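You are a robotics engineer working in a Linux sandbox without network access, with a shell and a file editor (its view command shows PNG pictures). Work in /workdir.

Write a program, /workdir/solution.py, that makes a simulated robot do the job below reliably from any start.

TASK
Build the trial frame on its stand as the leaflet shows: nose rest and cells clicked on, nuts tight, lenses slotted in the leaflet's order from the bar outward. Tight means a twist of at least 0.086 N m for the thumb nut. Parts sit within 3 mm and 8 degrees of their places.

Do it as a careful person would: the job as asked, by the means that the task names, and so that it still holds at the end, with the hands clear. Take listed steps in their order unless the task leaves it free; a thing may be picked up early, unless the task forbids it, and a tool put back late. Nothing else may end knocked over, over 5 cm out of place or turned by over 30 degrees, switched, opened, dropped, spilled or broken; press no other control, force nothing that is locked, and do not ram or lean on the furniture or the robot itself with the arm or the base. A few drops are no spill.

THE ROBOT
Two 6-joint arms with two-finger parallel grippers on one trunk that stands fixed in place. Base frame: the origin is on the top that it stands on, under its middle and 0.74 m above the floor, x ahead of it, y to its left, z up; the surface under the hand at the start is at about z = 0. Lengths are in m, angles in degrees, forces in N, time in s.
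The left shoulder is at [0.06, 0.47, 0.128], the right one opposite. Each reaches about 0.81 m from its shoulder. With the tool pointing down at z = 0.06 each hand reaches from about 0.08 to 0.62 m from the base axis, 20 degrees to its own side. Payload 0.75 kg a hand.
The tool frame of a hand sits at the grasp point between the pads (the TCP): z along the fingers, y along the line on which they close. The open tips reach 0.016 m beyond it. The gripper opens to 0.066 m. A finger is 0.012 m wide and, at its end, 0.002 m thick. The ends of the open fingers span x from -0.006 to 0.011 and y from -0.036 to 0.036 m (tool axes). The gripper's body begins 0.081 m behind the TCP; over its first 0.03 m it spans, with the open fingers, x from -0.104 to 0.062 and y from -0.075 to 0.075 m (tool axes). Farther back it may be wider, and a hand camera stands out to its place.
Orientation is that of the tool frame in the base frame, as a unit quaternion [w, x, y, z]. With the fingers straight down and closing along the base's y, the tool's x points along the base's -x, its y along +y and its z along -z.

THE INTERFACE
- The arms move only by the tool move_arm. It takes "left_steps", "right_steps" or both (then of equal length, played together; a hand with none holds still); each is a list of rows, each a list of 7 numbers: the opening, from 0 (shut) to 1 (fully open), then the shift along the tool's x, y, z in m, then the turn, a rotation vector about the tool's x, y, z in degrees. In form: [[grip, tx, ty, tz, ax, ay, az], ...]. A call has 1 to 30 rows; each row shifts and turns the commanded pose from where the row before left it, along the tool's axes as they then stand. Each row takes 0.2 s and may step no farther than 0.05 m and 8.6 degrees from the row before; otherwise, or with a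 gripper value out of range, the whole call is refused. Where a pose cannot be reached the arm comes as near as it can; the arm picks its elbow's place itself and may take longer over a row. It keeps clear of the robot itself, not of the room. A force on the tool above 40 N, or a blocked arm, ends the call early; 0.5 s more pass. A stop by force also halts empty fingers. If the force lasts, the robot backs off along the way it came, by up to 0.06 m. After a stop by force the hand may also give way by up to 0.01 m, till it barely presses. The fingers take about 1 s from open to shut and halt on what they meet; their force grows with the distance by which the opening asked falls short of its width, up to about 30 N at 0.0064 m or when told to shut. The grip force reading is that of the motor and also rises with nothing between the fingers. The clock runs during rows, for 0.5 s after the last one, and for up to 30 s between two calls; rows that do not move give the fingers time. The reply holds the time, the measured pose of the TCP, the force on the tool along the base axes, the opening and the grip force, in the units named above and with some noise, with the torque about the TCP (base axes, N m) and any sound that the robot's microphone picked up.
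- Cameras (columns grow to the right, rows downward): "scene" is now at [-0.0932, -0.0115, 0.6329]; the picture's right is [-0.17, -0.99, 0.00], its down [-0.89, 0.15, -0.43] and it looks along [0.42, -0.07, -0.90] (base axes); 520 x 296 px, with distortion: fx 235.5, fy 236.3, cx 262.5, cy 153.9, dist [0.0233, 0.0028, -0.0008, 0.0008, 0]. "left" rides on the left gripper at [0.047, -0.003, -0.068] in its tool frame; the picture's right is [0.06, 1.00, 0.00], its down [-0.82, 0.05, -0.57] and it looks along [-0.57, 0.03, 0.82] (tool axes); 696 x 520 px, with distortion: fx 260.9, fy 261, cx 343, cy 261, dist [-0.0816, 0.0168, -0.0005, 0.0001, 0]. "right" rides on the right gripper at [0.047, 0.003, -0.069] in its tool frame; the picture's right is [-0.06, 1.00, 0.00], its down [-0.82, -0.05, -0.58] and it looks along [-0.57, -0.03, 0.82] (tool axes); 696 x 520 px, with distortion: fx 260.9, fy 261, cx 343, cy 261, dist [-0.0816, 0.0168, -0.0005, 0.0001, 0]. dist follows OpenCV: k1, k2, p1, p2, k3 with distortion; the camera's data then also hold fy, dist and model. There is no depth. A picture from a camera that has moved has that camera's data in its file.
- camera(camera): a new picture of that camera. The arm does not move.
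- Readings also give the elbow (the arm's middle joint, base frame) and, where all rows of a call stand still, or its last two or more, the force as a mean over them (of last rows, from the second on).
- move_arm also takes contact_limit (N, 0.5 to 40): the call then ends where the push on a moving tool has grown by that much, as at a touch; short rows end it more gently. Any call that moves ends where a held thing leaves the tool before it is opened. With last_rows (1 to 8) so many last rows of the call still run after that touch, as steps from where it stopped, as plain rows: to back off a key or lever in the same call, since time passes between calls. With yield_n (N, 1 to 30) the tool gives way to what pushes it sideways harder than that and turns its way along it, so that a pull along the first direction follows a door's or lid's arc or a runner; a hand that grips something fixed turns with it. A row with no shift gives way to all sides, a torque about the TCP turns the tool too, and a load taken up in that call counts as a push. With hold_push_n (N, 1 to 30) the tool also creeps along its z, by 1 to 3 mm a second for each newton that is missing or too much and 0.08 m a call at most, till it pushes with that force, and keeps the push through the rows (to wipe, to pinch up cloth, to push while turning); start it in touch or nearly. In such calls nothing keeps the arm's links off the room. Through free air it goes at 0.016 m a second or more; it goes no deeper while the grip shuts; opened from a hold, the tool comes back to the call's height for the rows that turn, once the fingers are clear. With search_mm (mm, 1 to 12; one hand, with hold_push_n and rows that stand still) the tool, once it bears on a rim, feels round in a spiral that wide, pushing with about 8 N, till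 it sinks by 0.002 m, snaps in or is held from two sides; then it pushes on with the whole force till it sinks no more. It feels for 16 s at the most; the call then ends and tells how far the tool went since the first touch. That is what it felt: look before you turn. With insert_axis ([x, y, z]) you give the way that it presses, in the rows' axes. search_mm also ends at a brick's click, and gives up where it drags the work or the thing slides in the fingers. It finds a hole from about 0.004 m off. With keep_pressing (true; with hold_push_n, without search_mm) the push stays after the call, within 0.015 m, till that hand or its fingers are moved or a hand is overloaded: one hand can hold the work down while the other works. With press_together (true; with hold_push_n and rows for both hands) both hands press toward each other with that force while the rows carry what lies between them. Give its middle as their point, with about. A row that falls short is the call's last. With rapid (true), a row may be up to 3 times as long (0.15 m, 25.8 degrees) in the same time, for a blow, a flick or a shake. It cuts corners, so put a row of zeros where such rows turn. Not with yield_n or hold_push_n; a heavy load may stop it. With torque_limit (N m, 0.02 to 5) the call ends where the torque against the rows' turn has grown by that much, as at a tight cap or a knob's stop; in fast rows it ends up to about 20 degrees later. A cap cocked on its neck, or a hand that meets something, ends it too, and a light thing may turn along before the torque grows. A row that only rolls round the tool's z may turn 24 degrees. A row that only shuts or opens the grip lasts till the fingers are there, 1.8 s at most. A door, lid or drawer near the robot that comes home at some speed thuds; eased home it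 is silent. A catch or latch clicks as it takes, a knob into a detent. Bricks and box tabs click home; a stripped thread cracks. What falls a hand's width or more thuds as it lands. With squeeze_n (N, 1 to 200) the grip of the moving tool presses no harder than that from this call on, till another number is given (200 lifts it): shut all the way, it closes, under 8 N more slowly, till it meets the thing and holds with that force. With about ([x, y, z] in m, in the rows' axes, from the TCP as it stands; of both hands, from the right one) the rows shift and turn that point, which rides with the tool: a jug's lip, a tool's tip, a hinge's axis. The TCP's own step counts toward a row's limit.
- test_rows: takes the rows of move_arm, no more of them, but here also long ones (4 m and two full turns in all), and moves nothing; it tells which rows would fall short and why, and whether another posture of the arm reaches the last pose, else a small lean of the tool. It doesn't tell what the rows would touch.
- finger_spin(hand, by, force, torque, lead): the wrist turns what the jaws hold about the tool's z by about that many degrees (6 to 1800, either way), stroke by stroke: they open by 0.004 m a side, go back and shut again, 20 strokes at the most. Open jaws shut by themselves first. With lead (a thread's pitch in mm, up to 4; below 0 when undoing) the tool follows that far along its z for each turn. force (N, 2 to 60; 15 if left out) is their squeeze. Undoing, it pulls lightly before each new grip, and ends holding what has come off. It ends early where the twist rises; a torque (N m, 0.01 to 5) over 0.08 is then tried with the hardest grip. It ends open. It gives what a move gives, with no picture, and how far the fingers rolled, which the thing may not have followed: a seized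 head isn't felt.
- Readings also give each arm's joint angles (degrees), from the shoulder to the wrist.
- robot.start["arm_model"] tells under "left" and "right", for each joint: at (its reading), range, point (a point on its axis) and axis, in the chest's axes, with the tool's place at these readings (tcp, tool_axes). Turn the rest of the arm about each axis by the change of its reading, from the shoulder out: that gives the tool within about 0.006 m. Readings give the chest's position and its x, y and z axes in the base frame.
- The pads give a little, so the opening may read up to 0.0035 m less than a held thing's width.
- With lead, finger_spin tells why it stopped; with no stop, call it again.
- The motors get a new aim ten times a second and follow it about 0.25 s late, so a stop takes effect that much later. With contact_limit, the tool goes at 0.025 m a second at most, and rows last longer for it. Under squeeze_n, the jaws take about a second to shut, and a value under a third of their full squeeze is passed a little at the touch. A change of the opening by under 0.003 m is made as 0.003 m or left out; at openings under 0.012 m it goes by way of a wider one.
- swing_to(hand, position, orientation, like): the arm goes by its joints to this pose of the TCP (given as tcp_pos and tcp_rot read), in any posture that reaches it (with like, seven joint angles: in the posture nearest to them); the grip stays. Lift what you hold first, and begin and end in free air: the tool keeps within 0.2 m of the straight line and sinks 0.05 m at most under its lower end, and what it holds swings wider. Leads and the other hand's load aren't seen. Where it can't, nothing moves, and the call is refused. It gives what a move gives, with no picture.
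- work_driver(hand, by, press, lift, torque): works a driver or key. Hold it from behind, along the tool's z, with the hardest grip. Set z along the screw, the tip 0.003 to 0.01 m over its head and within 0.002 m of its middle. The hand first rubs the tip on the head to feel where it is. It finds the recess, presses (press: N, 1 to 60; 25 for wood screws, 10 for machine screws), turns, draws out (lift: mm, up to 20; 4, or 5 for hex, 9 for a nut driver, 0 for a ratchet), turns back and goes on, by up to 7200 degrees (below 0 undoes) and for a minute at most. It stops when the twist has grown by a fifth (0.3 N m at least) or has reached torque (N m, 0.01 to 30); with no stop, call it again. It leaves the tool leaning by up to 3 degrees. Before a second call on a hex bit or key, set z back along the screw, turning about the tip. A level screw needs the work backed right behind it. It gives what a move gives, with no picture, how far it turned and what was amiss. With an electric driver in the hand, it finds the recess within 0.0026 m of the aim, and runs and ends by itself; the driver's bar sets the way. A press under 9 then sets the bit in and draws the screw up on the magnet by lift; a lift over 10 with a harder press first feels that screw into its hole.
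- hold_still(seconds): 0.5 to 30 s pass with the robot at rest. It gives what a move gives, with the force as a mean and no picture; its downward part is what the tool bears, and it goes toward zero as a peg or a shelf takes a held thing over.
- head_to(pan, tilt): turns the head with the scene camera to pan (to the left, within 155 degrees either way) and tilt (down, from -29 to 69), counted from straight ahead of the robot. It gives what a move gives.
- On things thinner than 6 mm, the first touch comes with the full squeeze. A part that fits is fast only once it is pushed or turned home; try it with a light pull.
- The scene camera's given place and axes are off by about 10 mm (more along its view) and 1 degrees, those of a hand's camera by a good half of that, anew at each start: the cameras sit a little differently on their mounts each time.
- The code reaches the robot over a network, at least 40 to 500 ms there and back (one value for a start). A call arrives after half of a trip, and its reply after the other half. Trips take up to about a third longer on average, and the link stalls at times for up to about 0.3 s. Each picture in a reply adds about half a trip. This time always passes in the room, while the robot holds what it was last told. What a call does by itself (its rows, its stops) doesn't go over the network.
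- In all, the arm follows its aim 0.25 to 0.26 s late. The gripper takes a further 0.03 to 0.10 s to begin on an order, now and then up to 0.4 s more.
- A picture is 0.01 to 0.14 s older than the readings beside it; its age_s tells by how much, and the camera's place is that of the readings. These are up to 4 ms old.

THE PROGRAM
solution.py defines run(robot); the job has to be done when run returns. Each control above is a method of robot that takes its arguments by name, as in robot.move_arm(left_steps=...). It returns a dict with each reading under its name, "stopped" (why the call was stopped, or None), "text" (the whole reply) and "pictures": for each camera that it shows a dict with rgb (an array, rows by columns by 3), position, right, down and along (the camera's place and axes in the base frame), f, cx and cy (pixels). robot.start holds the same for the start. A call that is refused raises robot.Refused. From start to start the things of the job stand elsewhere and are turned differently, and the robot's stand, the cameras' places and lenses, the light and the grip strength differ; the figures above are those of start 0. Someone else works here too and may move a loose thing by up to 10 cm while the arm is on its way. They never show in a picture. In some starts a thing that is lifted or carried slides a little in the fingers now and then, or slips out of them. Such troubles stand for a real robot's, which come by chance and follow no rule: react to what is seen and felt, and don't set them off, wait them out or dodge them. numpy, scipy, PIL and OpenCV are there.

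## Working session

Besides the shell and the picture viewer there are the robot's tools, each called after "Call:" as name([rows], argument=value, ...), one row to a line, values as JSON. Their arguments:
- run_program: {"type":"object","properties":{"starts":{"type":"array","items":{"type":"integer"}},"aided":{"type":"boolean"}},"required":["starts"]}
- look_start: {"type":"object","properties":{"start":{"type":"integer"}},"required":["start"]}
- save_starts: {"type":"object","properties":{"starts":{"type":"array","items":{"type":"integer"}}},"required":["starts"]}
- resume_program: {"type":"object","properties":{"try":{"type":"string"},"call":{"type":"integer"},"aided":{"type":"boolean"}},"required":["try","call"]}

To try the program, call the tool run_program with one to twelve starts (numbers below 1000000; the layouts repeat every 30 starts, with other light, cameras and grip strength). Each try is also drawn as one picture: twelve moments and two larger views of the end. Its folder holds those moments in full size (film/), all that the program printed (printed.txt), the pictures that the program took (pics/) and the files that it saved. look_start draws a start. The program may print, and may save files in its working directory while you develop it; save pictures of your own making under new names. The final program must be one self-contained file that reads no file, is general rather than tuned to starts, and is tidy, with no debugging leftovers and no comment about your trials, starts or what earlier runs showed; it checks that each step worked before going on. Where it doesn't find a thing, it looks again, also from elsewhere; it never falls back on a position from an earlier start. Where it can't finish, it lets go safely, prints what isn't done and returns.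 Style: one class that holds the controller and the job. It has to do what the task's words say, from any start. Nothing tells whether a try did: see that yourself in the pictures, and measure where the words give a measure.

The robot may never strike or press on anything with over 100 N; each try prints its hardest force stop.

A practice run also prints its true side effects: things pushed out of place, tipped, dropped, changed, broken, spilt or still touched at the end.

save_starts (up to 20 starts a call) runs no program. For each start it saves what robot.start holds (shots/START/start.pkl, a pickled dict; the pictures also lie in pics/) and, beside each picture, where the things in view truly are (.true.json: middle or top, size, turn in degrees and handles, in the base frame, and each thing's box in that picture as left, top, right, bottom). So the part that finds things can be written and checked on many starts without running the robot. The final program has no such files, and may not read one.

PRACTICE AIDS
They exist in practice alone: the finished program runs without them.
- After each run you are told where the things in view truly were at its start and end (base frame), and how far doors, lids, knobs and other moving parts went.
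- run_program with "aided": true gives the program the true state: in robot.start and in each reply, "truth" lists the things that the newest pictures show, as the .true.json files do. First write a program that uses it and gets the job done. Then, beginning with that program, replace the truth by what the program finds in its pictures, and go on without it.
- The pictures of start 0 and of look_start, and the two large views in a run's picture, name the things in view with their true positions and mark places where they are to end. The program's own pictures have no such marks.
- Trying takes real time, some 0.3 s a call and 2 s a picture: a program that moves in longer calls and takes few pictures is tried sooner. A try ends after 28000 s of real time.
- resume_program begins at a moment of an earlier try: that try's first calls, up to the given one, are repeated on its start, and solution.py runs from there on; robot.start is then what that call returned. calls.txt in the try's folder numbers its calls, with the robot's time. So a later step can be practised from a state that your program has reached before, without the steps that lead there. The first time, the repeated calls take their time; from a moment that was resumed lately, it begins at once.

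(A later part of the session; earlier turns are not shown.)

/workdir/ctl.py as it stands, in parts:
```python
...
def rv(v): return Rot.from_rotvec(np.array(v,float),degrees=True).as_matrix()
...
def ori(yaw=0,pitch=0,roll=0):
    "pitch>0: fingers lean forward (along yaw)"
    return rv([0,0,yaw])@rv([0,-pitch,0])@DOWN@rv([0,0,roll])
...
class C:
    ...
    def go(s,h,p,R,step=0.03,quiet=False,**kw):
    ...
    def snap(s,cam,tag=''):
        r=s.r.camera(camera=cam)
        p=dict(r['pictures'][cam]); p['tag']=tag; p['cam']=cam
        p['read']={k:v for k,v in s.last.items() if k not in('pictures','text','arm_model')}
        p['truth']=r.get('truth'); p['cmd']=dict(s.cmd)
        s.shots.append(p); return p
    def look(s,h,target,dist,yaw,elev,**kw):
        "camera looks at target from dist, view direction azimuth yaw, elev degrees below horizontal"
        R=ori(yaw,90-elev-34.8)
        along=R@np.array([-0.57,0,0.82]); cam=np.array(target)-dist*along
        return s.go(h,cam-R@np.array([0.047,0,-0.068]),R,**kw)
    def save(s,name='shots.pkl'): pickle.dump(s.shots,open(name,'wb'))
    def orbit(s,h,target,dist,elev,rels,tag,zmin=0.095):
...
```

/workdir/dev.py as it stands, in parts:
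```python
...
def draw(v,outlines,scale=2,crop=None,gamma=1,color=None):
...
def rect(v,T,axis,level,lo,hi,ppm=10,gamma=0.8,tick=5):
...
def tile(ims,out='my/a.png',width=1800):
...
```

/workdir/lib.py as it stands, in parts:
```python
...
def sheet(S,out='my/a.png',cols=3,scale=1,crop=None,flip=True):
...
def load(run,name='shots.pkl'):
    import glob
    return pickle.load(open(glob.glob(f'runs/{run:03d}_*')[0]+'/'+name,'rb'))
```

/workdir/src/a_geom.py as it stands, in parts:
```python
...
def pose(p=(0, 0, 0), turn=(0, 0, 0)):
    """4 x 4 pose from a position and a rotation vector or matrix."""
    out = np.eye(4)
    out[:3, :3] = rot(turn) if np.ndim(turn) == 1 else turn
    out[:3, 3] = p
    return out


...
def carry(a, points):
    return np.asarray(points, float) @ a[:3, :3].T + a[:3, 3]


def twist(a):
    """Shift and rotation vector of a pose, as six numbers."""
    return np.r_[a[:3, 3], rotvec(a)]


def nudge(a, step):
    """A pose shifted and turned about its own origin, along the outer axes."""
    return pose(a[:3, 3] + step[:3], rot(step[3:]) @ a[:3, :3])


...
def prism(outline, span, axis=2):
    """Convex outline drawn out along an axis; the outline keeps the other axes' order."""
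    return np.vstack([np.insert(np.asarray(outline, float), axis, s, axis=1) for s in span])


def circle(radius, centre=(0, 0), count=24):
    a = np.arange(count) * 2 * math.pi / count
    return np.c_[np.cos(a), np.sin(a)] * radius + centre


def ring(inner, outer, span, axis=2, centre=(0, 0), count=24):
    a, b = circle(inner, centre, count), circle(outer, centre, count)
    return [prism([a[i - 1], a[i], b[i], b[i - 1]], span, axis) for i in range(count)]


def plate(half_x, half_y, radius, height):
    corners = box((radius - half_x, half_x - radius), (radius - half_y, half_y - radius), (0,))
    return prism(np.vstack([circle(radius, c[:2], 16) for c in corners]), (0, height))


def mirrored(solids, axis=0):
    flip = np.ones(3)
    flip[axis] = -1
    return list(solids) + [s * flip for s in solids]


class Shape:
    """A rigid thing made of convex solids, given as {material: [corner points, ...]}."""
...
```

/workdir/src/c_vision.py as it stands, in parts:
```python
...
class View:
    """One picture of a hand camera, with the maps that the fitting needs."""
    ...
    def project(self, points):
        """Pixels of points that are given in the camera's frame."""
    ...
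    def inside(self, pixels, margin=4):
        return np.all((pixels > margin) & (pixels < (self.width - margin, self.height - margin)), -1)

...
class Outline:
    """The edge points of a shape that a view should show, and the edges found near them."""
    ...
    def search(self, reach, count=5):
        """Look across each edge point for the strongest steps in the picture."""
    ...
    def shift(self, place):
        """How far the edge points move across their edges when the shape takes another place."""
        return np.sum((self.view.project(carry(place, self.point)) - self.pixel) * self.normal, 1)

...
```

View /workdir/my/a.png

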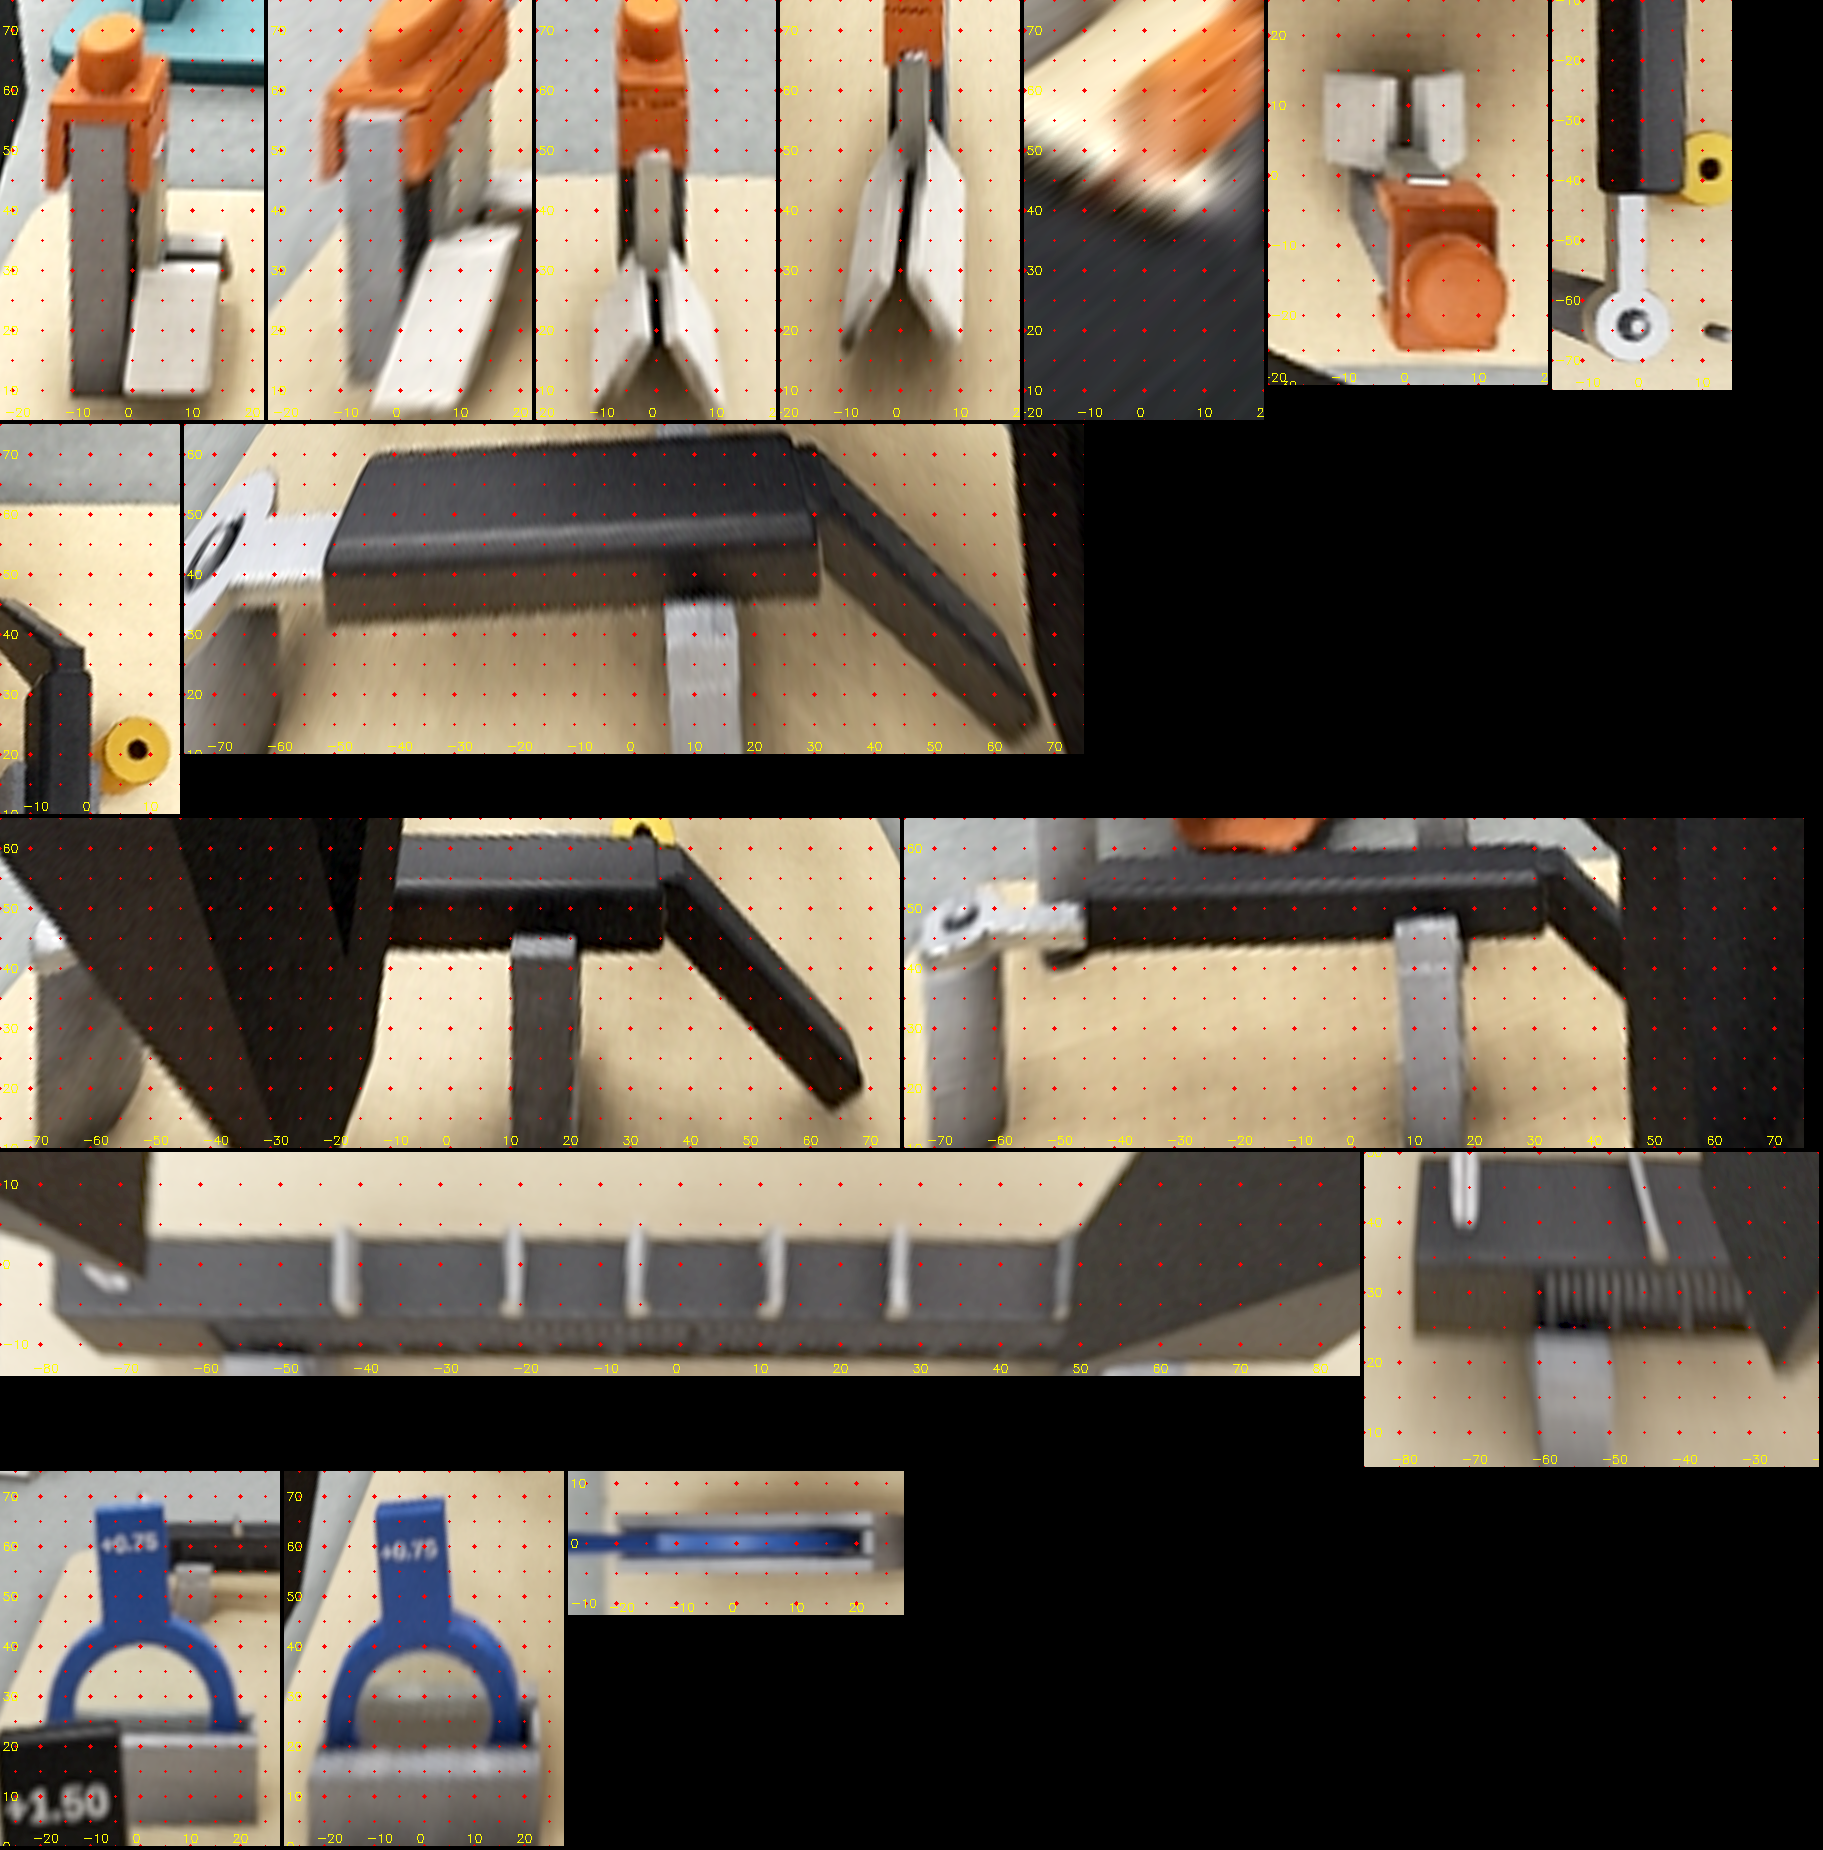

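```bash
cd /workdir; cat > exp1.py <<'E'
def run(robot):
    c=C(robot)
    c.go('left',[0.25,0.35,0.25],ori(0))
    h='right'
    def T(name):
        t=[t for t in c.shots[-1]['truth'] if t['name']==name][0]; return np.array(t['centre']),rv([0,0,t['yaw']])
    c.go(h,[0.33,-0.2,0.18],ori(0)); c.snap(h,'over')
    p,R=T('bridge bar')
    c.orbit(h,p+R@[-0.06,0,0],0.10,55,[-130,-80,-40,10,60,110],'bar',0.09)
    c.orbit(h,p+R@[0.0,0,0],0.10,55,[110,50,-40,-120],'bar',0.09)
    c.orbit(h,p+R@[0.0,0,0],0.10,80,[-120,-40],'bar',0.09)
    c.orbit(h,p+R@[0.06,0,0],0.10,55,[-40,30,120],'bar',0.09)
    c.orbit(h,p+R@[-0.03,-0.1,0.01],0.11,55,[140,90,40,-10,-50,-100,-150],'lens',0.098)
    c.orbit(h,p+R@[-0.03,-0.1,0.01],0.12,25,[-50,0,50],'lens',0.098)
    c.go(h,[0.3,-0.15,0.18],ori(45)); c.snap(h,'over')
    p,R=T('trial frame stand'); p[2]=0
    c.orbit(h,p+R@[-0.07,-0.03,0.075],0.09,55,[150,100,50,0,-50,-100,-150],'post',0.108)
    c.orbit(h,p+R@[-0.07,0.05,0.08],0.09,55,[-150,-75,0,75,150],'post',0.11)
    c.go(h,[0.2,-0.15,0.18],ori(135))
    c.go(h,[0.2,-0.15,0.10],ori(135))
    for hh,pos,yaw in (('right',[0.16,-0.15,0.06],150),('left',[0.16,0.15,0.06],-150)):
        c.go(hh,np.array(pos)+[0,0,0.1],ori(yaw/2)); c.go(hh,np.array(pos)+[0,0,0.1],ori(yaw)); c.go(hh,pos,ori(yaw))
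        for g in (1,0.7,0.4,0.15,0,1):
            c.g[hh]=g; c.last=robot.move_arm(**{hh+'_steps':[[g,0,0,0,0,0,0]]}); c.snap(hh,f'finger {g}'); print(g,c.last[hh+'_opening'],c.last[hh+'_grip_force'],c.last['time'])
        c.go(hh,np.array(pos)+[0.1,0,0.15],ori(yaw/2))
    # the left gripper seen by the right camera
    c.go('right',[0.30,-0.2,0.22],ori(70,40))
    for yaw in (-90,-45,0,45,90):
        c.go('left',[0.30,0.06,0.17],ori(yaw))
        c.look('right',[0.30,0.06,0.23],0.22,75,10); c.snap('right',f'grip {yaw}')
    c.save()
E
cat ctl.py exp1.py > solution.py
```

```text
(no output)
```

Call:
run_program(starts=[166], aided=true)

```text
start 166: the program ran to its end; ended at 182 s after 129 calls; force stops 0; side effects: none; picture: runs/009_start166/film.png
truly, at the start (base frame, m): trial frame stand middle [0.291, 0.031, 0.041], turned 91.0 degrees; bridge bar middle [0.4, -0.195, 0.032], turned -85.0 degrees; side arm middle [0.338, 0.341, 0.033], turned -92.0 degrees; side arm middle [0.337, 0.303, 0.033], turned -92.0 degrees; minus sphere lens middle [0.331, -0.199, 0.038], turned -85.0 degrees; plus sphere lens middle [0.266, -0.142, 0.038], turned -85.0 degrees; minus cylinder lens middle [0.276, -0.265, 0.038], turned -85.0 degrees; plus cylinder lens middle [0.325, -0.137, 0.038], turned -85.0 degrees; filter lens middle [0.271, -0.204, 0.038], turned -85.0 degrees; prism lens middle [0.336, -0.26, 0.038], turned -85.0 degrees; nose rest middle [0.267, 0.197, 0.04], turned -92.0 degrees; lens cell middle [0.401, 0.203, 0.042], turned -92.0 degrees; thumb nut middle [0.298, 0.27, 0.014], turned -52.0 degrees; lens cell middle [0.335, 0.206, 0.042], turned -92.0 degrees; thumb nut middle [0.37, 0.27, 0.014], turned 1.0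 degrees; frame parts board middle [0.336, 0.26, 0.035], turned -92.0 degrees
truly, at the end (base frame, m): trial frame stand middle [0.291, 0.031, 0.041], turned 91.0 degrees; bridge bar middle [0.4, -0.195, 0.032], turned -85.0 degrees; side arm middle [0.338, 0.341, 0.033], turned -92.0 degrees; side arm middle [0.337, 0.303, 0.033], turned -92.0 degrees; minus sphere lens middle [0.331, -0.199, 0.038], turned -85.0 degrees; plus sphere lens middle [0.266, -0.142, 0.038], turned -85.0 degrees; minus cylinder lens middle [0.276, -0.265, 0.038], turned -85.0 degrees; plus cylinder lens middle [0.325, -0.137, 0.038], turned -85.0 degrees; filter lens middle [0.271, -0.204, 0.038], turned -85.0 degrees; prism lens middle [0.336, -0.26, 0.038], turned -85.0 degrees; nose rest middle [0.267, 0.197, 0.04], turned -92.0 degrees; lens cell middle [0.401, 0.203, 0.042], turned -92.0 degrees; thumb nut middle [0.298, 0.27, 0.014], turned -52.0 degrees; lens cell middle [0.335, 0.206, 0.042], turned -92.0 degrees; frame parts board middle [0.336, 0.26, 0.035], turned -92.0 degrees; trial lens board middle [0.339, -0.2, 0.012], turned -85.0 degrees
left go [0.25 0.35 0.25] err [ 2.5 -2.1  0.6] [-0.2  0.  -0.1] None t 2.3
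right go [ 0.33 -0.2   0.18] err [-0.1  2.6 -5.5] [-0.7  0.9 -0.1] None t 4.3
right go [ 0.3  -0.15  0.18] err [-0.1 -2.   2.2] [ 0.7 -0.1  0. ] None t 79.3
right go [ 0.2  -0.15  0.18] err [ 2.9  4.5 -5.4] [-0.4  0.2 -0.2] None t 120.7
right go [ 0.2  -0.15  0.1 ] err [2.3 3.6 7.5] [ 1.  -0.5 -0.2] None t 122.0
right go [ 0.16 -0.15  0.16] err [ 1.4  0.  -8.9] [-1.5  0.  -0.1] None t 124.5
right go [ 0.16 -0.15  0.16] err [ 0.8  0.4 -6.6] [-1.3  0.1 -0.4] None t 127.5
right go [ 0.16 -0.15  0.06] err [1.5 4.3 8.6] [ 0.8 -0.6 -0.3] None t 129.0
1 0.066 0.1 130.0
0.7 0.0459 0.0 131.5
0.4 0.0261 0.0 133.2
0.15 0.0099 0.1 134.8
0 0.0 23.0 136.5
1 0.066 0.1 138.7
right go [ 0.26 -0.15  0.21] err [-1.9 -0.2 -0.8] [ 0.2 -0.   0.2] None t 142.0
left go [0.16 0.15 0.16] err [0.4 5.  1.7] [-0.  -0.4  0.6] None t 144.9
left go [0.16 0.15 0.16] err [-0.3  2.   1.1] [-0.1 -0.4  0.1] None t 147.9
left go [0.16 0.15 0.06] err [-0.3 -1.9  7.2] [-0.7 -0.5 -0.3] None t 149.5
1 0.066 0.1 150.4
0.7 0.0459 0.3 152.0
0.4 0.0261 0.1 153.7
0.15 0.0099 0.0 155.2
0 0.0 22.9 156.8
1 0.066 0.1 158.9
left go [0.26 0.15 0.21] err [-2.9  1.7  1.3] [-0.2 -0.4 -0.5] None t 162.3
right go [ 0.3  -0.2   0.22] err [ 0.5  2.7 -3.1] [-0.6  0.8  0.1] None t 164.2
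left go [0.3  0.06 0.17] err [-1.   3.   3.4] [ 0.1 -0.2  0.4] None t 165.8
right go [ 0.2651 -0.0704  0.2536] err [-1.8 -3.3  1.4] [-0.2  0.1 -0.3] None t 167.6
left go [0.3  0.06 0.17] err [-1.   1.4  3.1] [-0.1 -0.2 -0.6] None t 170.2
right go [ 0.2651 -0.0704  0.2536] err [-1.9 -2.   2.6] [ 0.1 -0.1 -0. ] None t 171.1
left go [0.3  0.06 0.17] err [-1.1  0.7  3.1] [-0.3 -0.2 -0.6] None t 173.7
right go [ 0.2651 -0.0704  0.2536] err [-1.4 -1.6  3.1] [ 0.2 -0.   0. ] None t 174.6
left go [0.3  0.06 0.17] err [-0.3  1.   2.6] [-0.1 -0.4 -0.3] None t 177.2
right go [ 0.2651 -0.0704  0.2536] err [-1.2 -1.3  3.3] [ 0.3 -0.1 -0.1] None t 178.1
left go [0.3  0.06 0.17] err [-0.5  0.1  2.1] [-0.2 -0.2 -0.4] None t 180.7
right go [ 0.2651 -0.0704  0.2536] err [-1.1 -1.1  3.5] [ 0.3 -0.1 -0.1] None t 181.6
```

```bash
cd /workdir
python3 -c "
from lib import *
S=load(9)
print([(i,p['tag']) for i,p in enumerate(S)])
G=[p for p in S if p['tag'].startswith('grip')]; F=[p for p in S if p['tag'].startswith('finger')]
L=[G[0],G[1],G[2],F[0],F[2],F[4]]
for p in L: p['rgb']=(255*(p['rgb']/255.)**0.55).astype(np.uint8)
sheet(L,cols=3,scale=0.9)
"
```

```text
[(0, 'over'), (1, 'bar -85 55'), (2, 'bar -35 55'), (3, 'bar 5 55'), (4, 'bar 55 55'), (5, 'bar 105 55'), (6, 'bar 155 55'), (7, 'bar 149 55'), (8, 'bar 89 55'), (9, 'bar -1 55'), (10, 'bar -81 55'), (11, 'bar -81 80'), (12, 'bar -1 80'), (13, 'bar -8 55'), (14, 'bar 62 55'), (15, 'bar 152 55'), (16, 'lens 191 55'), (17, 'lens 141 55'), (18, 'lens 91 55'), (19, 'lens 41 55'), (20, 'lens 1 55'), (21, 'lens -49 55'), (22, 'lens -99 55'), (23, 'lens 1 25'), (24, 'lens 51 25'), (25, 'lens 101 25'), (26, 'over'), (27, 'post 209 55'), (28, 'post 159 55'), (29, 'post 109 55'), (30, 'post 59 55'), (31, 'post 9 55'), (32, 'post -41 55'), (33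, 'post -91 55'), (34, 'post -83 55'), (35, 'post -8 55'), (36, 'post 67 55'), (37, 'post 142 55'), (38, 'post 217 55'), (39, 'finger 1'), (40, 'finger 0.7'), (41, 'finger 0.4'), (42, 'finger 0.15'), (43, 'finger 0'), (44, 'finger 1'), (45, 'finger 1'), (46, 'finger 0.7'), (47, 'finger 0.4'), (48, 'finger 0.15'), (49, 'finger 0'), (50, 'finger 1'), (51, 'grip -90'), (52, 'grip -45'), (53, 'grip 0'), (54, 'grip 45'), (55, 'grip 90')]
```

View /workdir/my/a.png

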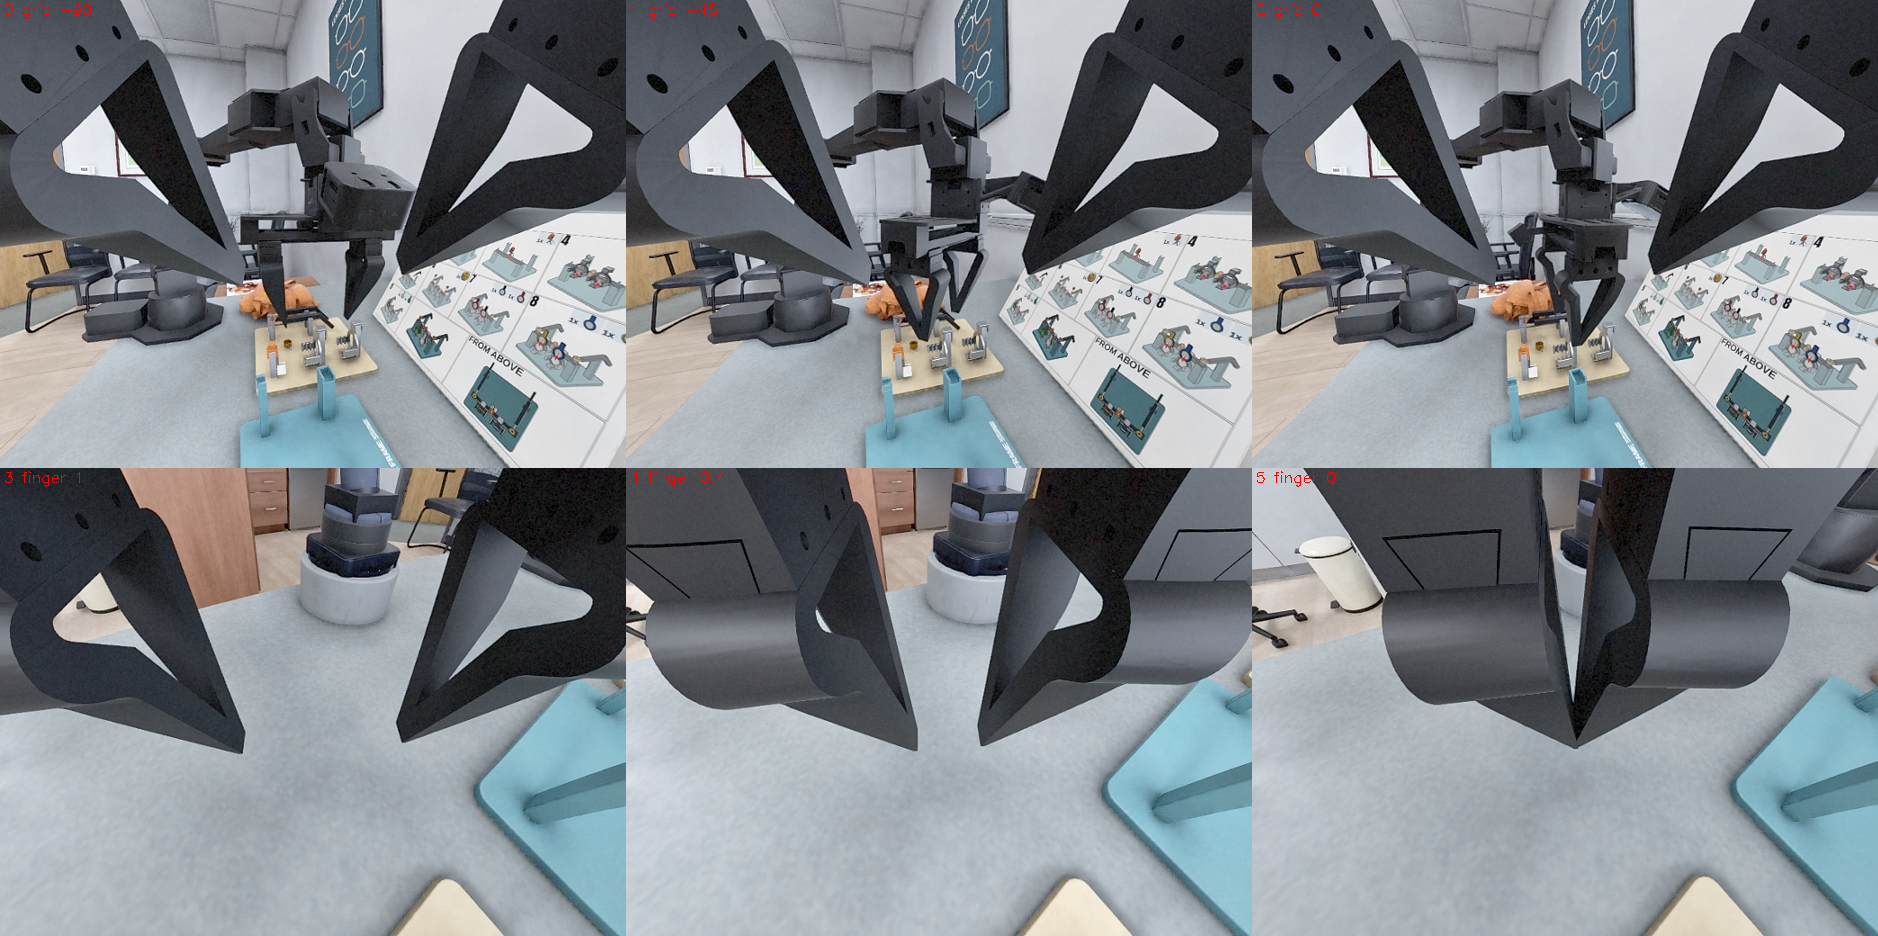

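```bash
cd /workdir; cat >> dev.py <<'E'
def tcp_of(read,h):
    q=read[h+'_tcp_rot']; return pose(np.array(read[h+'_tcp_pos'])*1000,Rotation.from_quat([*q[1:],q[0]]).as_matrix())
E
cat > t2.py <<'E'
from dev import *
S=load(9)
for h in('left','right'):
    M=[]
    for s in range(30):
        d=pickle.load(open(f'shots/{s}/start.pkl','rb')); v=View(d['pictures'][h],np.ones(3)*130)
        M.append(twist(inv(tcp_of(d,h))@v.reported))
    print(h,np.mean(M,0).round(3).tolist(),np.std(M,0))
ims=[]
for i,sg,half in((39,1,33),(39,-1,33),(45,1,33),(45,-1,33)):
    p=S[i]; v=View(p); T=tcp_of(p['read'],p['cam'])
    ims.append(rect(v,T,1,sg*half,(-35,-75),(40,25),6,0.5))
for i in (51,53,55):
    p=S[i]; v=View(p); T=tcp_of(p['read'],'left')@pose(turn=(180,0,0))
    ims.append(rect(v,T,0 if i!=53 else 1,0 if i!=53 else (-33 if i==53 else 33),(-120,-25),(120,220),2.4,0.5,10))
tile(ims,width=1850)
E
python3 t2.py
```

```text
left [47.058, -2.84, -68.674, -28.083, -26.428, 83.64] [0.16 0.15 0.14 0.07 0.06 0.06]
right [46.993, 2.993, -67.665, -26.85, -28.553, 90.216] [0.61 0.6  0.2  0.07 0.08 0.07]
```

View /workdir/my/a.png

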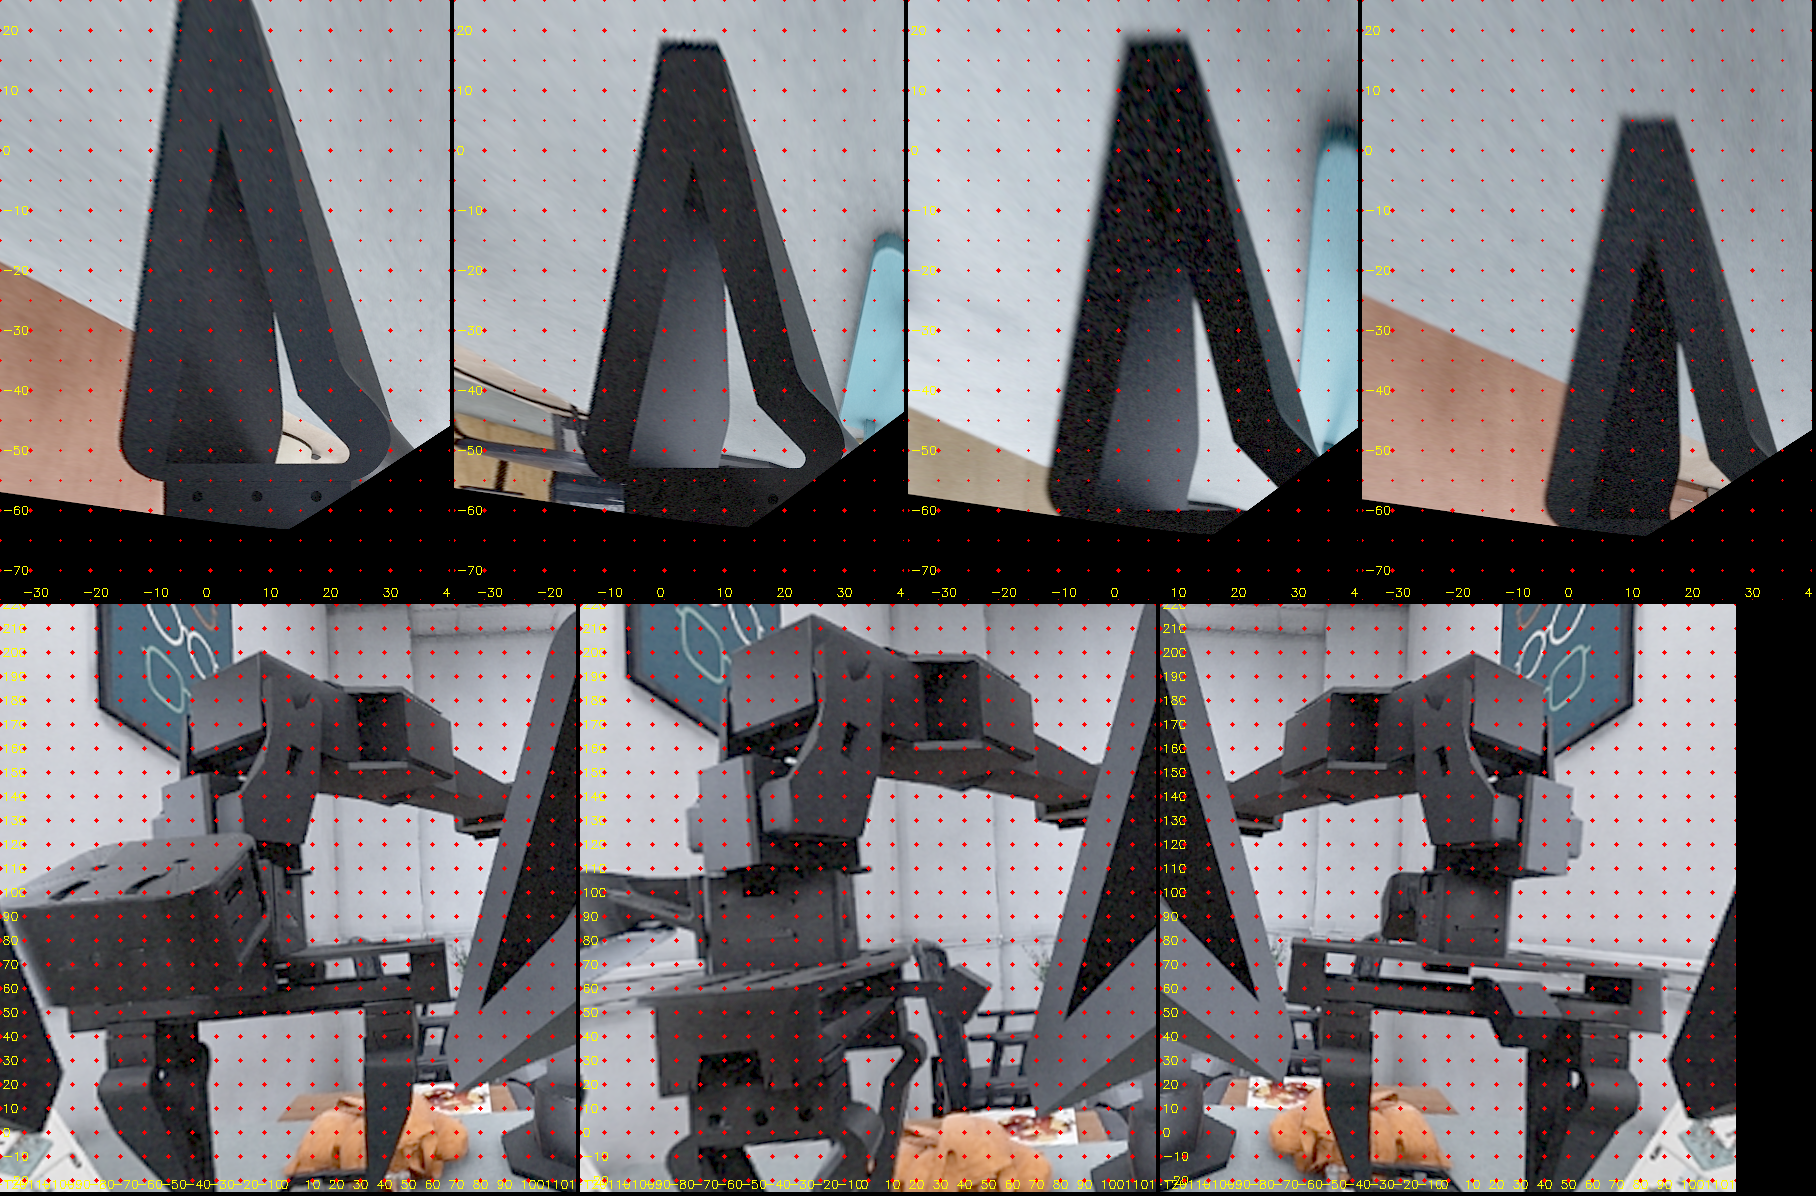

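```bash
cd /workdir; cat > calib.py <<'E'
from dev import *
class P(dict):
    __getattr__=dict.__getitem__
def wedge(x,y,z,cham,ytop,axis=0):
    "wall with chamfered top: y=(lo,hi) at the foot, ytop=(lo,hi) at the top"
    return prism([(y[0],z[0]),(y[1],z[0]),(y[1],cham),(ytop[1],z[1]),(ytop[0],z[1]),(y[0],cham)],x,axis)
def sh(S,d): return [s+np.array(d,float) for s in S]
PAR=dict(
stand=P(r=8,h=8,fy=-30,fx0=61,fx1=82,fw=8.3,ff=67,ft=76,fc=73,fi=5.5,fo=7.7,ex=78.6,exo=81,ry=52,rl=5,rw=7.5,rf=76,rt=82,rc=79,ri=4.8,ro=7),
pboard=P(r=8,h=8,px=-55,cy1=11,cy2=77,ny=-73,pw=6,pd=5,ch=70,nh=55,ax1=-42,ax2=-80,ey=-64,er=5,eh=44,sr=2,sh=49,fy=15,fl=5,fw=7.5,ff=42,ft=47,fi=4.8),
lboard=P(r=8,h=8,x=62,y1=-8,y2=-68,w=22.5,d=4.7,t=24,wi=20.5,di=2.3,by=62,bx=55,bw=5,bd=8,bh=20,bt=24,bi=5.5),
bar=P(l=78,w=5,h=10,sx=70,sr=2,sh=11,st=1,r1=8.5,r2=21.5,r3=42.5,rw=1,rh=2),
cell=P(w=8,o=8.3,i=5.4,t=4,leg=11,cz=-35,ro=23.3,ri=16,y0=-9.7,y1=-5.7,jx0=19.7,jx1=22.8,jz0=-44,jz1=-31,dx=15.5,d1=-17,dp=6.8,dt=1.2,dc=-34,dtt=0.4,bw=8,bz0=-58,bz1=-54,bdw=6.5,bdz=-50,bdc=-52,ye=-31.7),
nose=P(w=6,o=8.3,i=5.4,t=4,leg=11,kr=5,kh=11,sw=2.5,sy0=6,sy1=10,sz=-25,py0=6,py1=19.7,pcx=6,pcz=-33,pl=9,pt=1.5,pa=25),
arm=P(ro=6.5,ri=2.8,t=3,nw=2.5,b0=21,b1=100,bw=4,bz0=-1,bz1=8,hw=2.5,hy=116,hz=-11,hl=21,ht=3.2,ha=42),
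nut=P(r=8,h=12,cr=5.5,ch=3,ri=2),
lens=P(ro=19,ri=14,t=1.5,tw=6,tt=1.5,th=41),
finger=P(tz=16,x0=-3,x1=7,tt=2,ax=2,az=-3,b0=-12,b1=-5,bz=-52,kx=23,kz=-38,wx=16,wz=-42,slope=0.25,lean=0.03,gx=31,gz=-50))
def stand(p):
    x=(p.fx0,p.ex); w=wedge(x,(p.fi,p.fw),(p.ff,p.ft),p.fc,(p.fo,p.fw))
    front=sh([box((p.fx0,p.fx1),(-p.fw,p.fw),(p.h,p.ff)),w,w*(1,-1,1),wedge((-p.fw,p.fw),(p.ex,p.fx1),(p.ff,p.ft),p.fc,(p.exo,p.fx1),1)],(0,p.fy,0))
    w=wedge((-p.rl,p.rl),(p.ri,p.rw),(p.rf,p.rt),p.rc,(p.ro,p.rw),1)
    rear=sh([box((-p.rw,p.rw),(-p.rl,p.rl),(p.h,p.rf)),w,w*(-1,1,1)],(70,p.ry,0))
    return {'teal':[plate(92,80,p.r,p.h)]+mirrored(front+rear)}
def pboard(p):
    S=[box((-p.pw,p.pw),(-p.pd,p.pd),(p.h,h))+(-p.px,y,0) for y,h in((p.cy1,p.ch),(p.cy2,p.ch),(p.ny,p.nh))]
    for x in(p.ax1,p.ax2):
        w=box((p.fi,p.fw),(-p.fl,p.fl),(p.ff,p.ft))
        S+=sh([box((-p.fw,p.fw),(-p.fl,p.fl),(p.h,p.ff)),w,w*(-1,1,1)],(x,p.fy,0))+[prism(circle(p.er,(x,p.ey)),(p.h,p.eh)),prism(circle(p.sr,(x,p.ey)),(p.eh,p.sh))]
    return {'wood':[plate(100,100,p.r,p.h)],'steel':S}
def lboard(p):
    S=[]
    hold=mirrored([box((-p.w,p.w),(p.di,p.d),(p.h,p.t))],1)+mirrored([box((p.wi,p.w),(-p.di,p.di),(p.h,p.t))])
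    for x in(-p.x,0,p.x):
        for y in(p.y1,p.y2): S+=sh(hold,(x,y,0))
    S+=mirrored(sh([box((-p.bw,p.bw),(-p.bd,p.bd),(p.h,p.bh))]+mirrored([box((-p.bw,p.bw),(p.bi,p.bd),(p.bh,p.bt))],1),(p.bx,p.by,0)))
    return {'wood':[plate(100,100,p.r,p.h)],'steel':S}
def bar(p):
    stud=np.vstack([prism(circle(p.sr,(p.sx,0),16),(0,p.sh)),prism(circle(p.st,(p.sx,0),16),(13,))])
    return {'dark':[box((-p.l,p.l),(-p.w,p.w),(-p.h,0))],'steel':mirrored([stud]+[box((x-p.rw,x+p.rw),(-p.w,p.w),(0,p.rh)) for x in(p.r1,p.r2,p.r3)])}
def clip(p): return [box((-p.w,p.w),(-p.o,p.o),(0,p.t))]+mirrored([box((-p.w,p.w),(p.i,p.o),(-p.leg,0))],1)
def cell(p):
    S=clip(p)+ring(p.ri,p.ro,(p.y0,p.y1),1,(0,p.cz))+[box((-p.w,p.w),(p.y0,p.y1),(p.cz+p.ro-2,-p.leg+2))]
    side=[box((p.jx0,p.jx1),(p.ye,p.y0),(p.jz0,p.jz1))]; S.append(box((-p.bw,p.bw),(p.ye,p.y0),(p.bz0,p.bz1)))
    for k in range(3):
        y=p.d1-k*p.dp
        side.append(wedge((p.dx,p.jx0),(y-p.dt,y+p.dt),(p.jz0,p.jz1),p.dc,(y-p.dtt,y+p.dtt)))
        S.append(wedge((-p.bdw,p.bdw),(y-p.dt,y+p.dt),(p.bz1,p.bdz),p.bdc,(y-p.dtt,y+p.dtt)))
    return {'steel':S+mirrored(side)}
def nose(p):
    pad=carry(pose((p.pcx,0,p.pcz),(0,-p.pa,0)),box((-p.pt,p.pt),(p.py0,p.py1),(-p.pl,p.pl)))
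    return {'orange':clip(p)+[prism(circle(p.kr),(p.t,p.kh))],'steel':[box((-p.sw,p.sw),(p.sy0,p.sy1),(p.sz,-p.leg+1))],'pale':mirrored([pad])}
def arm(p):
    hook=carry(pose((0,p.hy,p.hz),(-p.ha,0,0)),box((-p.hw,p.hw),(-p.hl,p.hl),(-p.ht,p.ht)))
    return {'steel':ring(p.ri,p.ro,(0,p.t),count=16)+[box((-p.nw,p.nw),(5,p.b0+1),(0,p.t))],'dark':[box((-p.bw,p.bw),(p.b0,p.b1),(p.bz0,p.bz1)),hook]}
def nut(p): return {'brass':ring(p.ri,p.r,(p.ch,p.h))+ring(p.ri,p.cr,(0,p.ch))}
def lens(p,c='blue'): return {c:ring(p.ri,p.ro,(-p.t,p.t),1,count=32)+[box((-p.tw,p.tw),(-p.tt,p.tt),(17,p.th))]}
def finger(p):
    def strut(*xz): return np.array([(x,y,z) for x,z in xz for y in(p.lean*(p.tz-z),p.tt+p.slope*(p.tz-z))])
    m=(p.x0+p.x1)/2
    return {'dark':[strut((p.x0,p.tz),(p.x1,p.tz),(p.x1+(p.kx-p.x1)*(p.tz-p.az)/(p.tz-p.kz),p.az),(p.x0+(p.b0-p.x0)*(p.tz-p.az)/(p.tz-p.bz),p.az)),
      strut((p.x0+(p.b0-p.x0)*(p.tz-p.az)/(p.tz-p.bz),p.az),(p.ax,p.az),(p.b1,p.bz),(p.b0,p.bz)),
      strut((p.x1+(p.kx-p.x1)*(p.tz-p.az)/(p.tz-p.kz),p.az),(p.ax,p.az),(p.wx,p.wz),(p.kx,p.kz))]}
def finger2(p): return {'dark':[s*(1,-1,1) for s in finger(p)['dark']]}
PAR['finger2']=PAR['finger']
BUILD=dict(stand=stand,pboard=pboard,lboard=lboard,bar=bar,cell=cell,nose=nose,arm=arm,nut=nut,lens=lens,finger=finger,finger2=finger2)
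for c in('red','blue','yellow','green','white','black'):
    BUILD[c]=lambda p,c=c:lens(p,c); PAR[c]=PAR['lens']
KEY=lambda n:'lens' if n in MATERIALS[7:] else 'finger' if n=='finger2' else n
def corners(n): return np.vstack([s for g in BUILD[n](PAR[n]).values() for s in g])
class Bundle:
    def __init__(s): s.F={}; s.F0={}; s.sig={}; s.obs=[]; s.P0={k:dict(v) for k,v in PAR.items()}
    def frame(s,name,T,sig): s.F[name]=T.copy(); s.F0[name]=T.copy(); s.sig[name]=np.array(sig,float)
    def add(s,view,cam,bodies): s.obs.append((view,cam,bodies))   # bodies: (shape name, frame name, offset)
    def outlines(s,k,reach,step=3):
        v,cam,bodies=s.obs[k]; W=inv(s.F[cam]); v.pose=s.F[cam]; L=[(s.shapes[n],W@s.F[f]@o) for n,f,o in bodies]
        out=[]
        for i,(S_,T) in enumerate(L):
            o=Outline(v,S_,T,L[:i]+L[i+1:],step)
            if len(o.pixel): out.append((o.search(reach),*bodies[i]))
        return out
    def build(s): s.shapes={n:Shape(BUILD[n](PAR[n]),2 if 'board' in n else 0.8) for n in {b[0] for o in s.obs for b in o[2]}}
    def step(s,reach,blurs,free=(),psig=1.5,fixed=()):
        s.build(); fi={n:6*i for i,n in enumerate(s.F)}; N=6*len(fi)
        pars=[(n,k) for n in free for k in PAR[n] if (n,k) not in fixed]; pi={p:N+i for i,p in enumerate(pars)}; N+=len(pars)
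        scale=lambda k:0.02 if k in('slope','lean') else 1
        dC={}
        for n in s.shapes:
            c0=corners(n)
            for (m,k) in pars:
                if m==KEY(n):
                    PAR[m][k]+=0.01*scale(k); dC[n,(m,k)]=(corners(n)-c0); PAR[m][k]-=0.01*scale(k)
        blocks=[]
        for k,(v,cam,_) in enumerate(s.obs):
            for o,n,f,off in s.outlines(k,reach):
                W=inv(s.F[cam]); T=W@s.F[f]@off; cols=[];J=[]
                for j,e in enumerate(np.eye(6)*0.01):
                    cols+=[fi[cam]+j,fi[f]+j]; J+=[o.shift(inv(nudge(s.F[cam],e))@s.F[f]@off)*100,o.shift(W@nudge(s.F[f],e)@off)*100]
                src=s.shapes[n].source[o.index]; a,b,t=src[:,0].astype(int),src[:,1].astype(int),src[:,2:3]
                for p in pars:
                    if (n,p) in dC:
                        d=dC[n,p]; cols.append(pi[p]); J.append(np.sum((v.project(carry(T,o.point+d[a]*(1-t)+d[b]*t))-o.pixel)*o.normal,1)*100)
                blocks.append((np.array(cols),np.array(J).T,o.offset,o.weight))
        mean=np.zeros(N); K=np.zeros(N)
        for n,i in fi.items(): mean[i:i+6]=gap(s.F0[n],s.F[n]); K[i:i+6]=1/s.sig[n]**2
        for (m,k),i in pi.items(): mean[i]=(s.P0[m][k]-PAR[m][k])/scale(k); K[i]=1/psig**2
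        x=np.zeros(N)
        for blur in blurs:
            H=np.diag(K); g=-K*(x-mean); tot=cnt=0
            for cols,J,off,w in blocks:
                miss=off-(J@x[cols])[:,None]; sh_=w*np.exp(-0.5*(miss/blur)**2); tot+=(w*np.exp(-0.5*miss**2)).max(1).sum(); cnt+=len(w); sh_/=sh_.sum(1,keepdims=True)+0.15
                z=max(1.2,blur)**2; H[np.ix_(cols,cols)]+=J.T@(J*sh_.sum(1)[:,None])/z; g[cols]+=J.T@(sh_*miss).sum(1)/z
            x+=1.3*np.linalg.solve(H,g)
        for n,i in fi.items(): s.F[n]=nudge(s.F[n],x[i:i+6])
        for (m,k),i in pi.items(): PAR[m][k]+=x[i]*scale(k)
        s.sd={p:np.sqrt(c) for p,c in zip(pars,np.diag(np.linalg.inv(H))[6*len(fi):])}
        print('support',round(tot/cnt,3),cnt,flush=True)
    def report(s,names):
        for n in names: print(n,', '.join(f'{k}={v:.3f}' if abs(v)<0.5 else f'{k}={v:.2f}'+('?' if s.sd.get((n,k),0)>0.25 else '') for k,v in PAR[n].items()))
E
cat > t3.py <<'E'
from calib import *
S=load(9); B=Bundle(); B.frame('tool',np.eye(4),[1e-4]*6)
MOUNT={'left':pose((47,-3,-68.3),(-28.083,-26.428,83.64)),'right':pose((47,3,-68.3),(-26.85,-28.553,90.216))}
def add(p,h,cam,op):
    v=View(p); v.blind=np.zeros(v.grey.shape,np.float32)
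    if cam not in B.F: B.frame(cam,MOUNT[h],[3,3,3,.4,.4,.4])
    B.add(v,cam,[('finger','tool',pose((0,op/2,0))),('finger2','tool',pose((0,-op/2,0)))])
for i in (39,40,41,42,45,46,47,48): p=S[i]; add(p,p['cam'],p['cam'],p['read'][p['cam']+'_opening']*1000)
for s in list(range(30)):
    d=pickle.load(open(f'shots/{s}/start.pkl','rb'))
    for h in('left','right'): add(d['pictures'][h],h,(s,h),66)
B.build()
# coarse search over the mount's shift
done=set()
for k,(v,cam,bod) in enumerate(B.obs):
    if cam in done: continue
    done.add(cam)
    for r in(50,15):
        O=B.outlines(k,r,6); X=np.random.default_rng(0).normal(size=(3000,3))*r/14
        sc=0
        for o,n,f,off in O:
            J=np.stack([o.shift(inv(nudge(B.F[cam],e*0.01))@off)*100 for e in np.eye(6)[:3]],1); m=o.rim
            sc=sc+(o.weight[m,None]*np.exp(-0.5*((o.offset[m,None]-(J[m]@X.T)[...,None])/(r/8))**2)).max(2).sum(0)
        B.F[cam]=nudge(B.F[cam],np.r_[X[np.argmax(sc)],0,0,0])
for r in(16,12,8,5,4,3,3): B.step(r,np.geomspace(r/2.5,max(0.8,r/6),6),['finger'],3,[('finger','tz')])
B.report(['finger'])
for h in('left','right'):
    G=np.array([gap(B.F[s,h],MOUNT[h]) for s in range(30)]); print(h,G.mean(0),G.std(0),np.abs(G).max(0))
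B.build(); sheet([draw(B.obs[k][0],[o[0] for o in B.outlines(k,4)],1,gamma=0.6) for k in(0,2,4,8,20,31)],scale=0.9)
pickle.dump(PAR['finger'].copy(),open('my/finger.pkl','wb'))
E
time python3 t3.py
```

```text
support 0.336 57823
support 0.378 59295
support 0.411 59949
support 0.442 59924
support 0.451 60231
support 0.458 60269
support 0.459 60216
finger tz=16.00, x0=-0.161, x1=9.60?, tt=1.60, ax=3.31?, az=-1.27, b0=-23.42?, b1=-13.29?, bz=-47.15, kx=20.24?, kz=-33.43, wx=9.94?, wz=-35.81, slope=0.378, lean=0.102, gx=31.00?, gz=-50.00?
left [ 1.41 -0.53  1.41 -0.31  0.14 -0.52] [4.05 3.65 5.49 0.56 0.36 0.82] [ 7.99  7.37 14.4   1.63  0.81  2.64]
right [-0.55 -1.48  2.51 -0.17  0.2  -0.17] [4.48 4.22 4.97 0.42 0.33 0.78] [ 9.54 11.61 13.    1.62  0.86  2.2 ]
real	0m22.149s
user	0m32.612s
sys	0m2.178s
```

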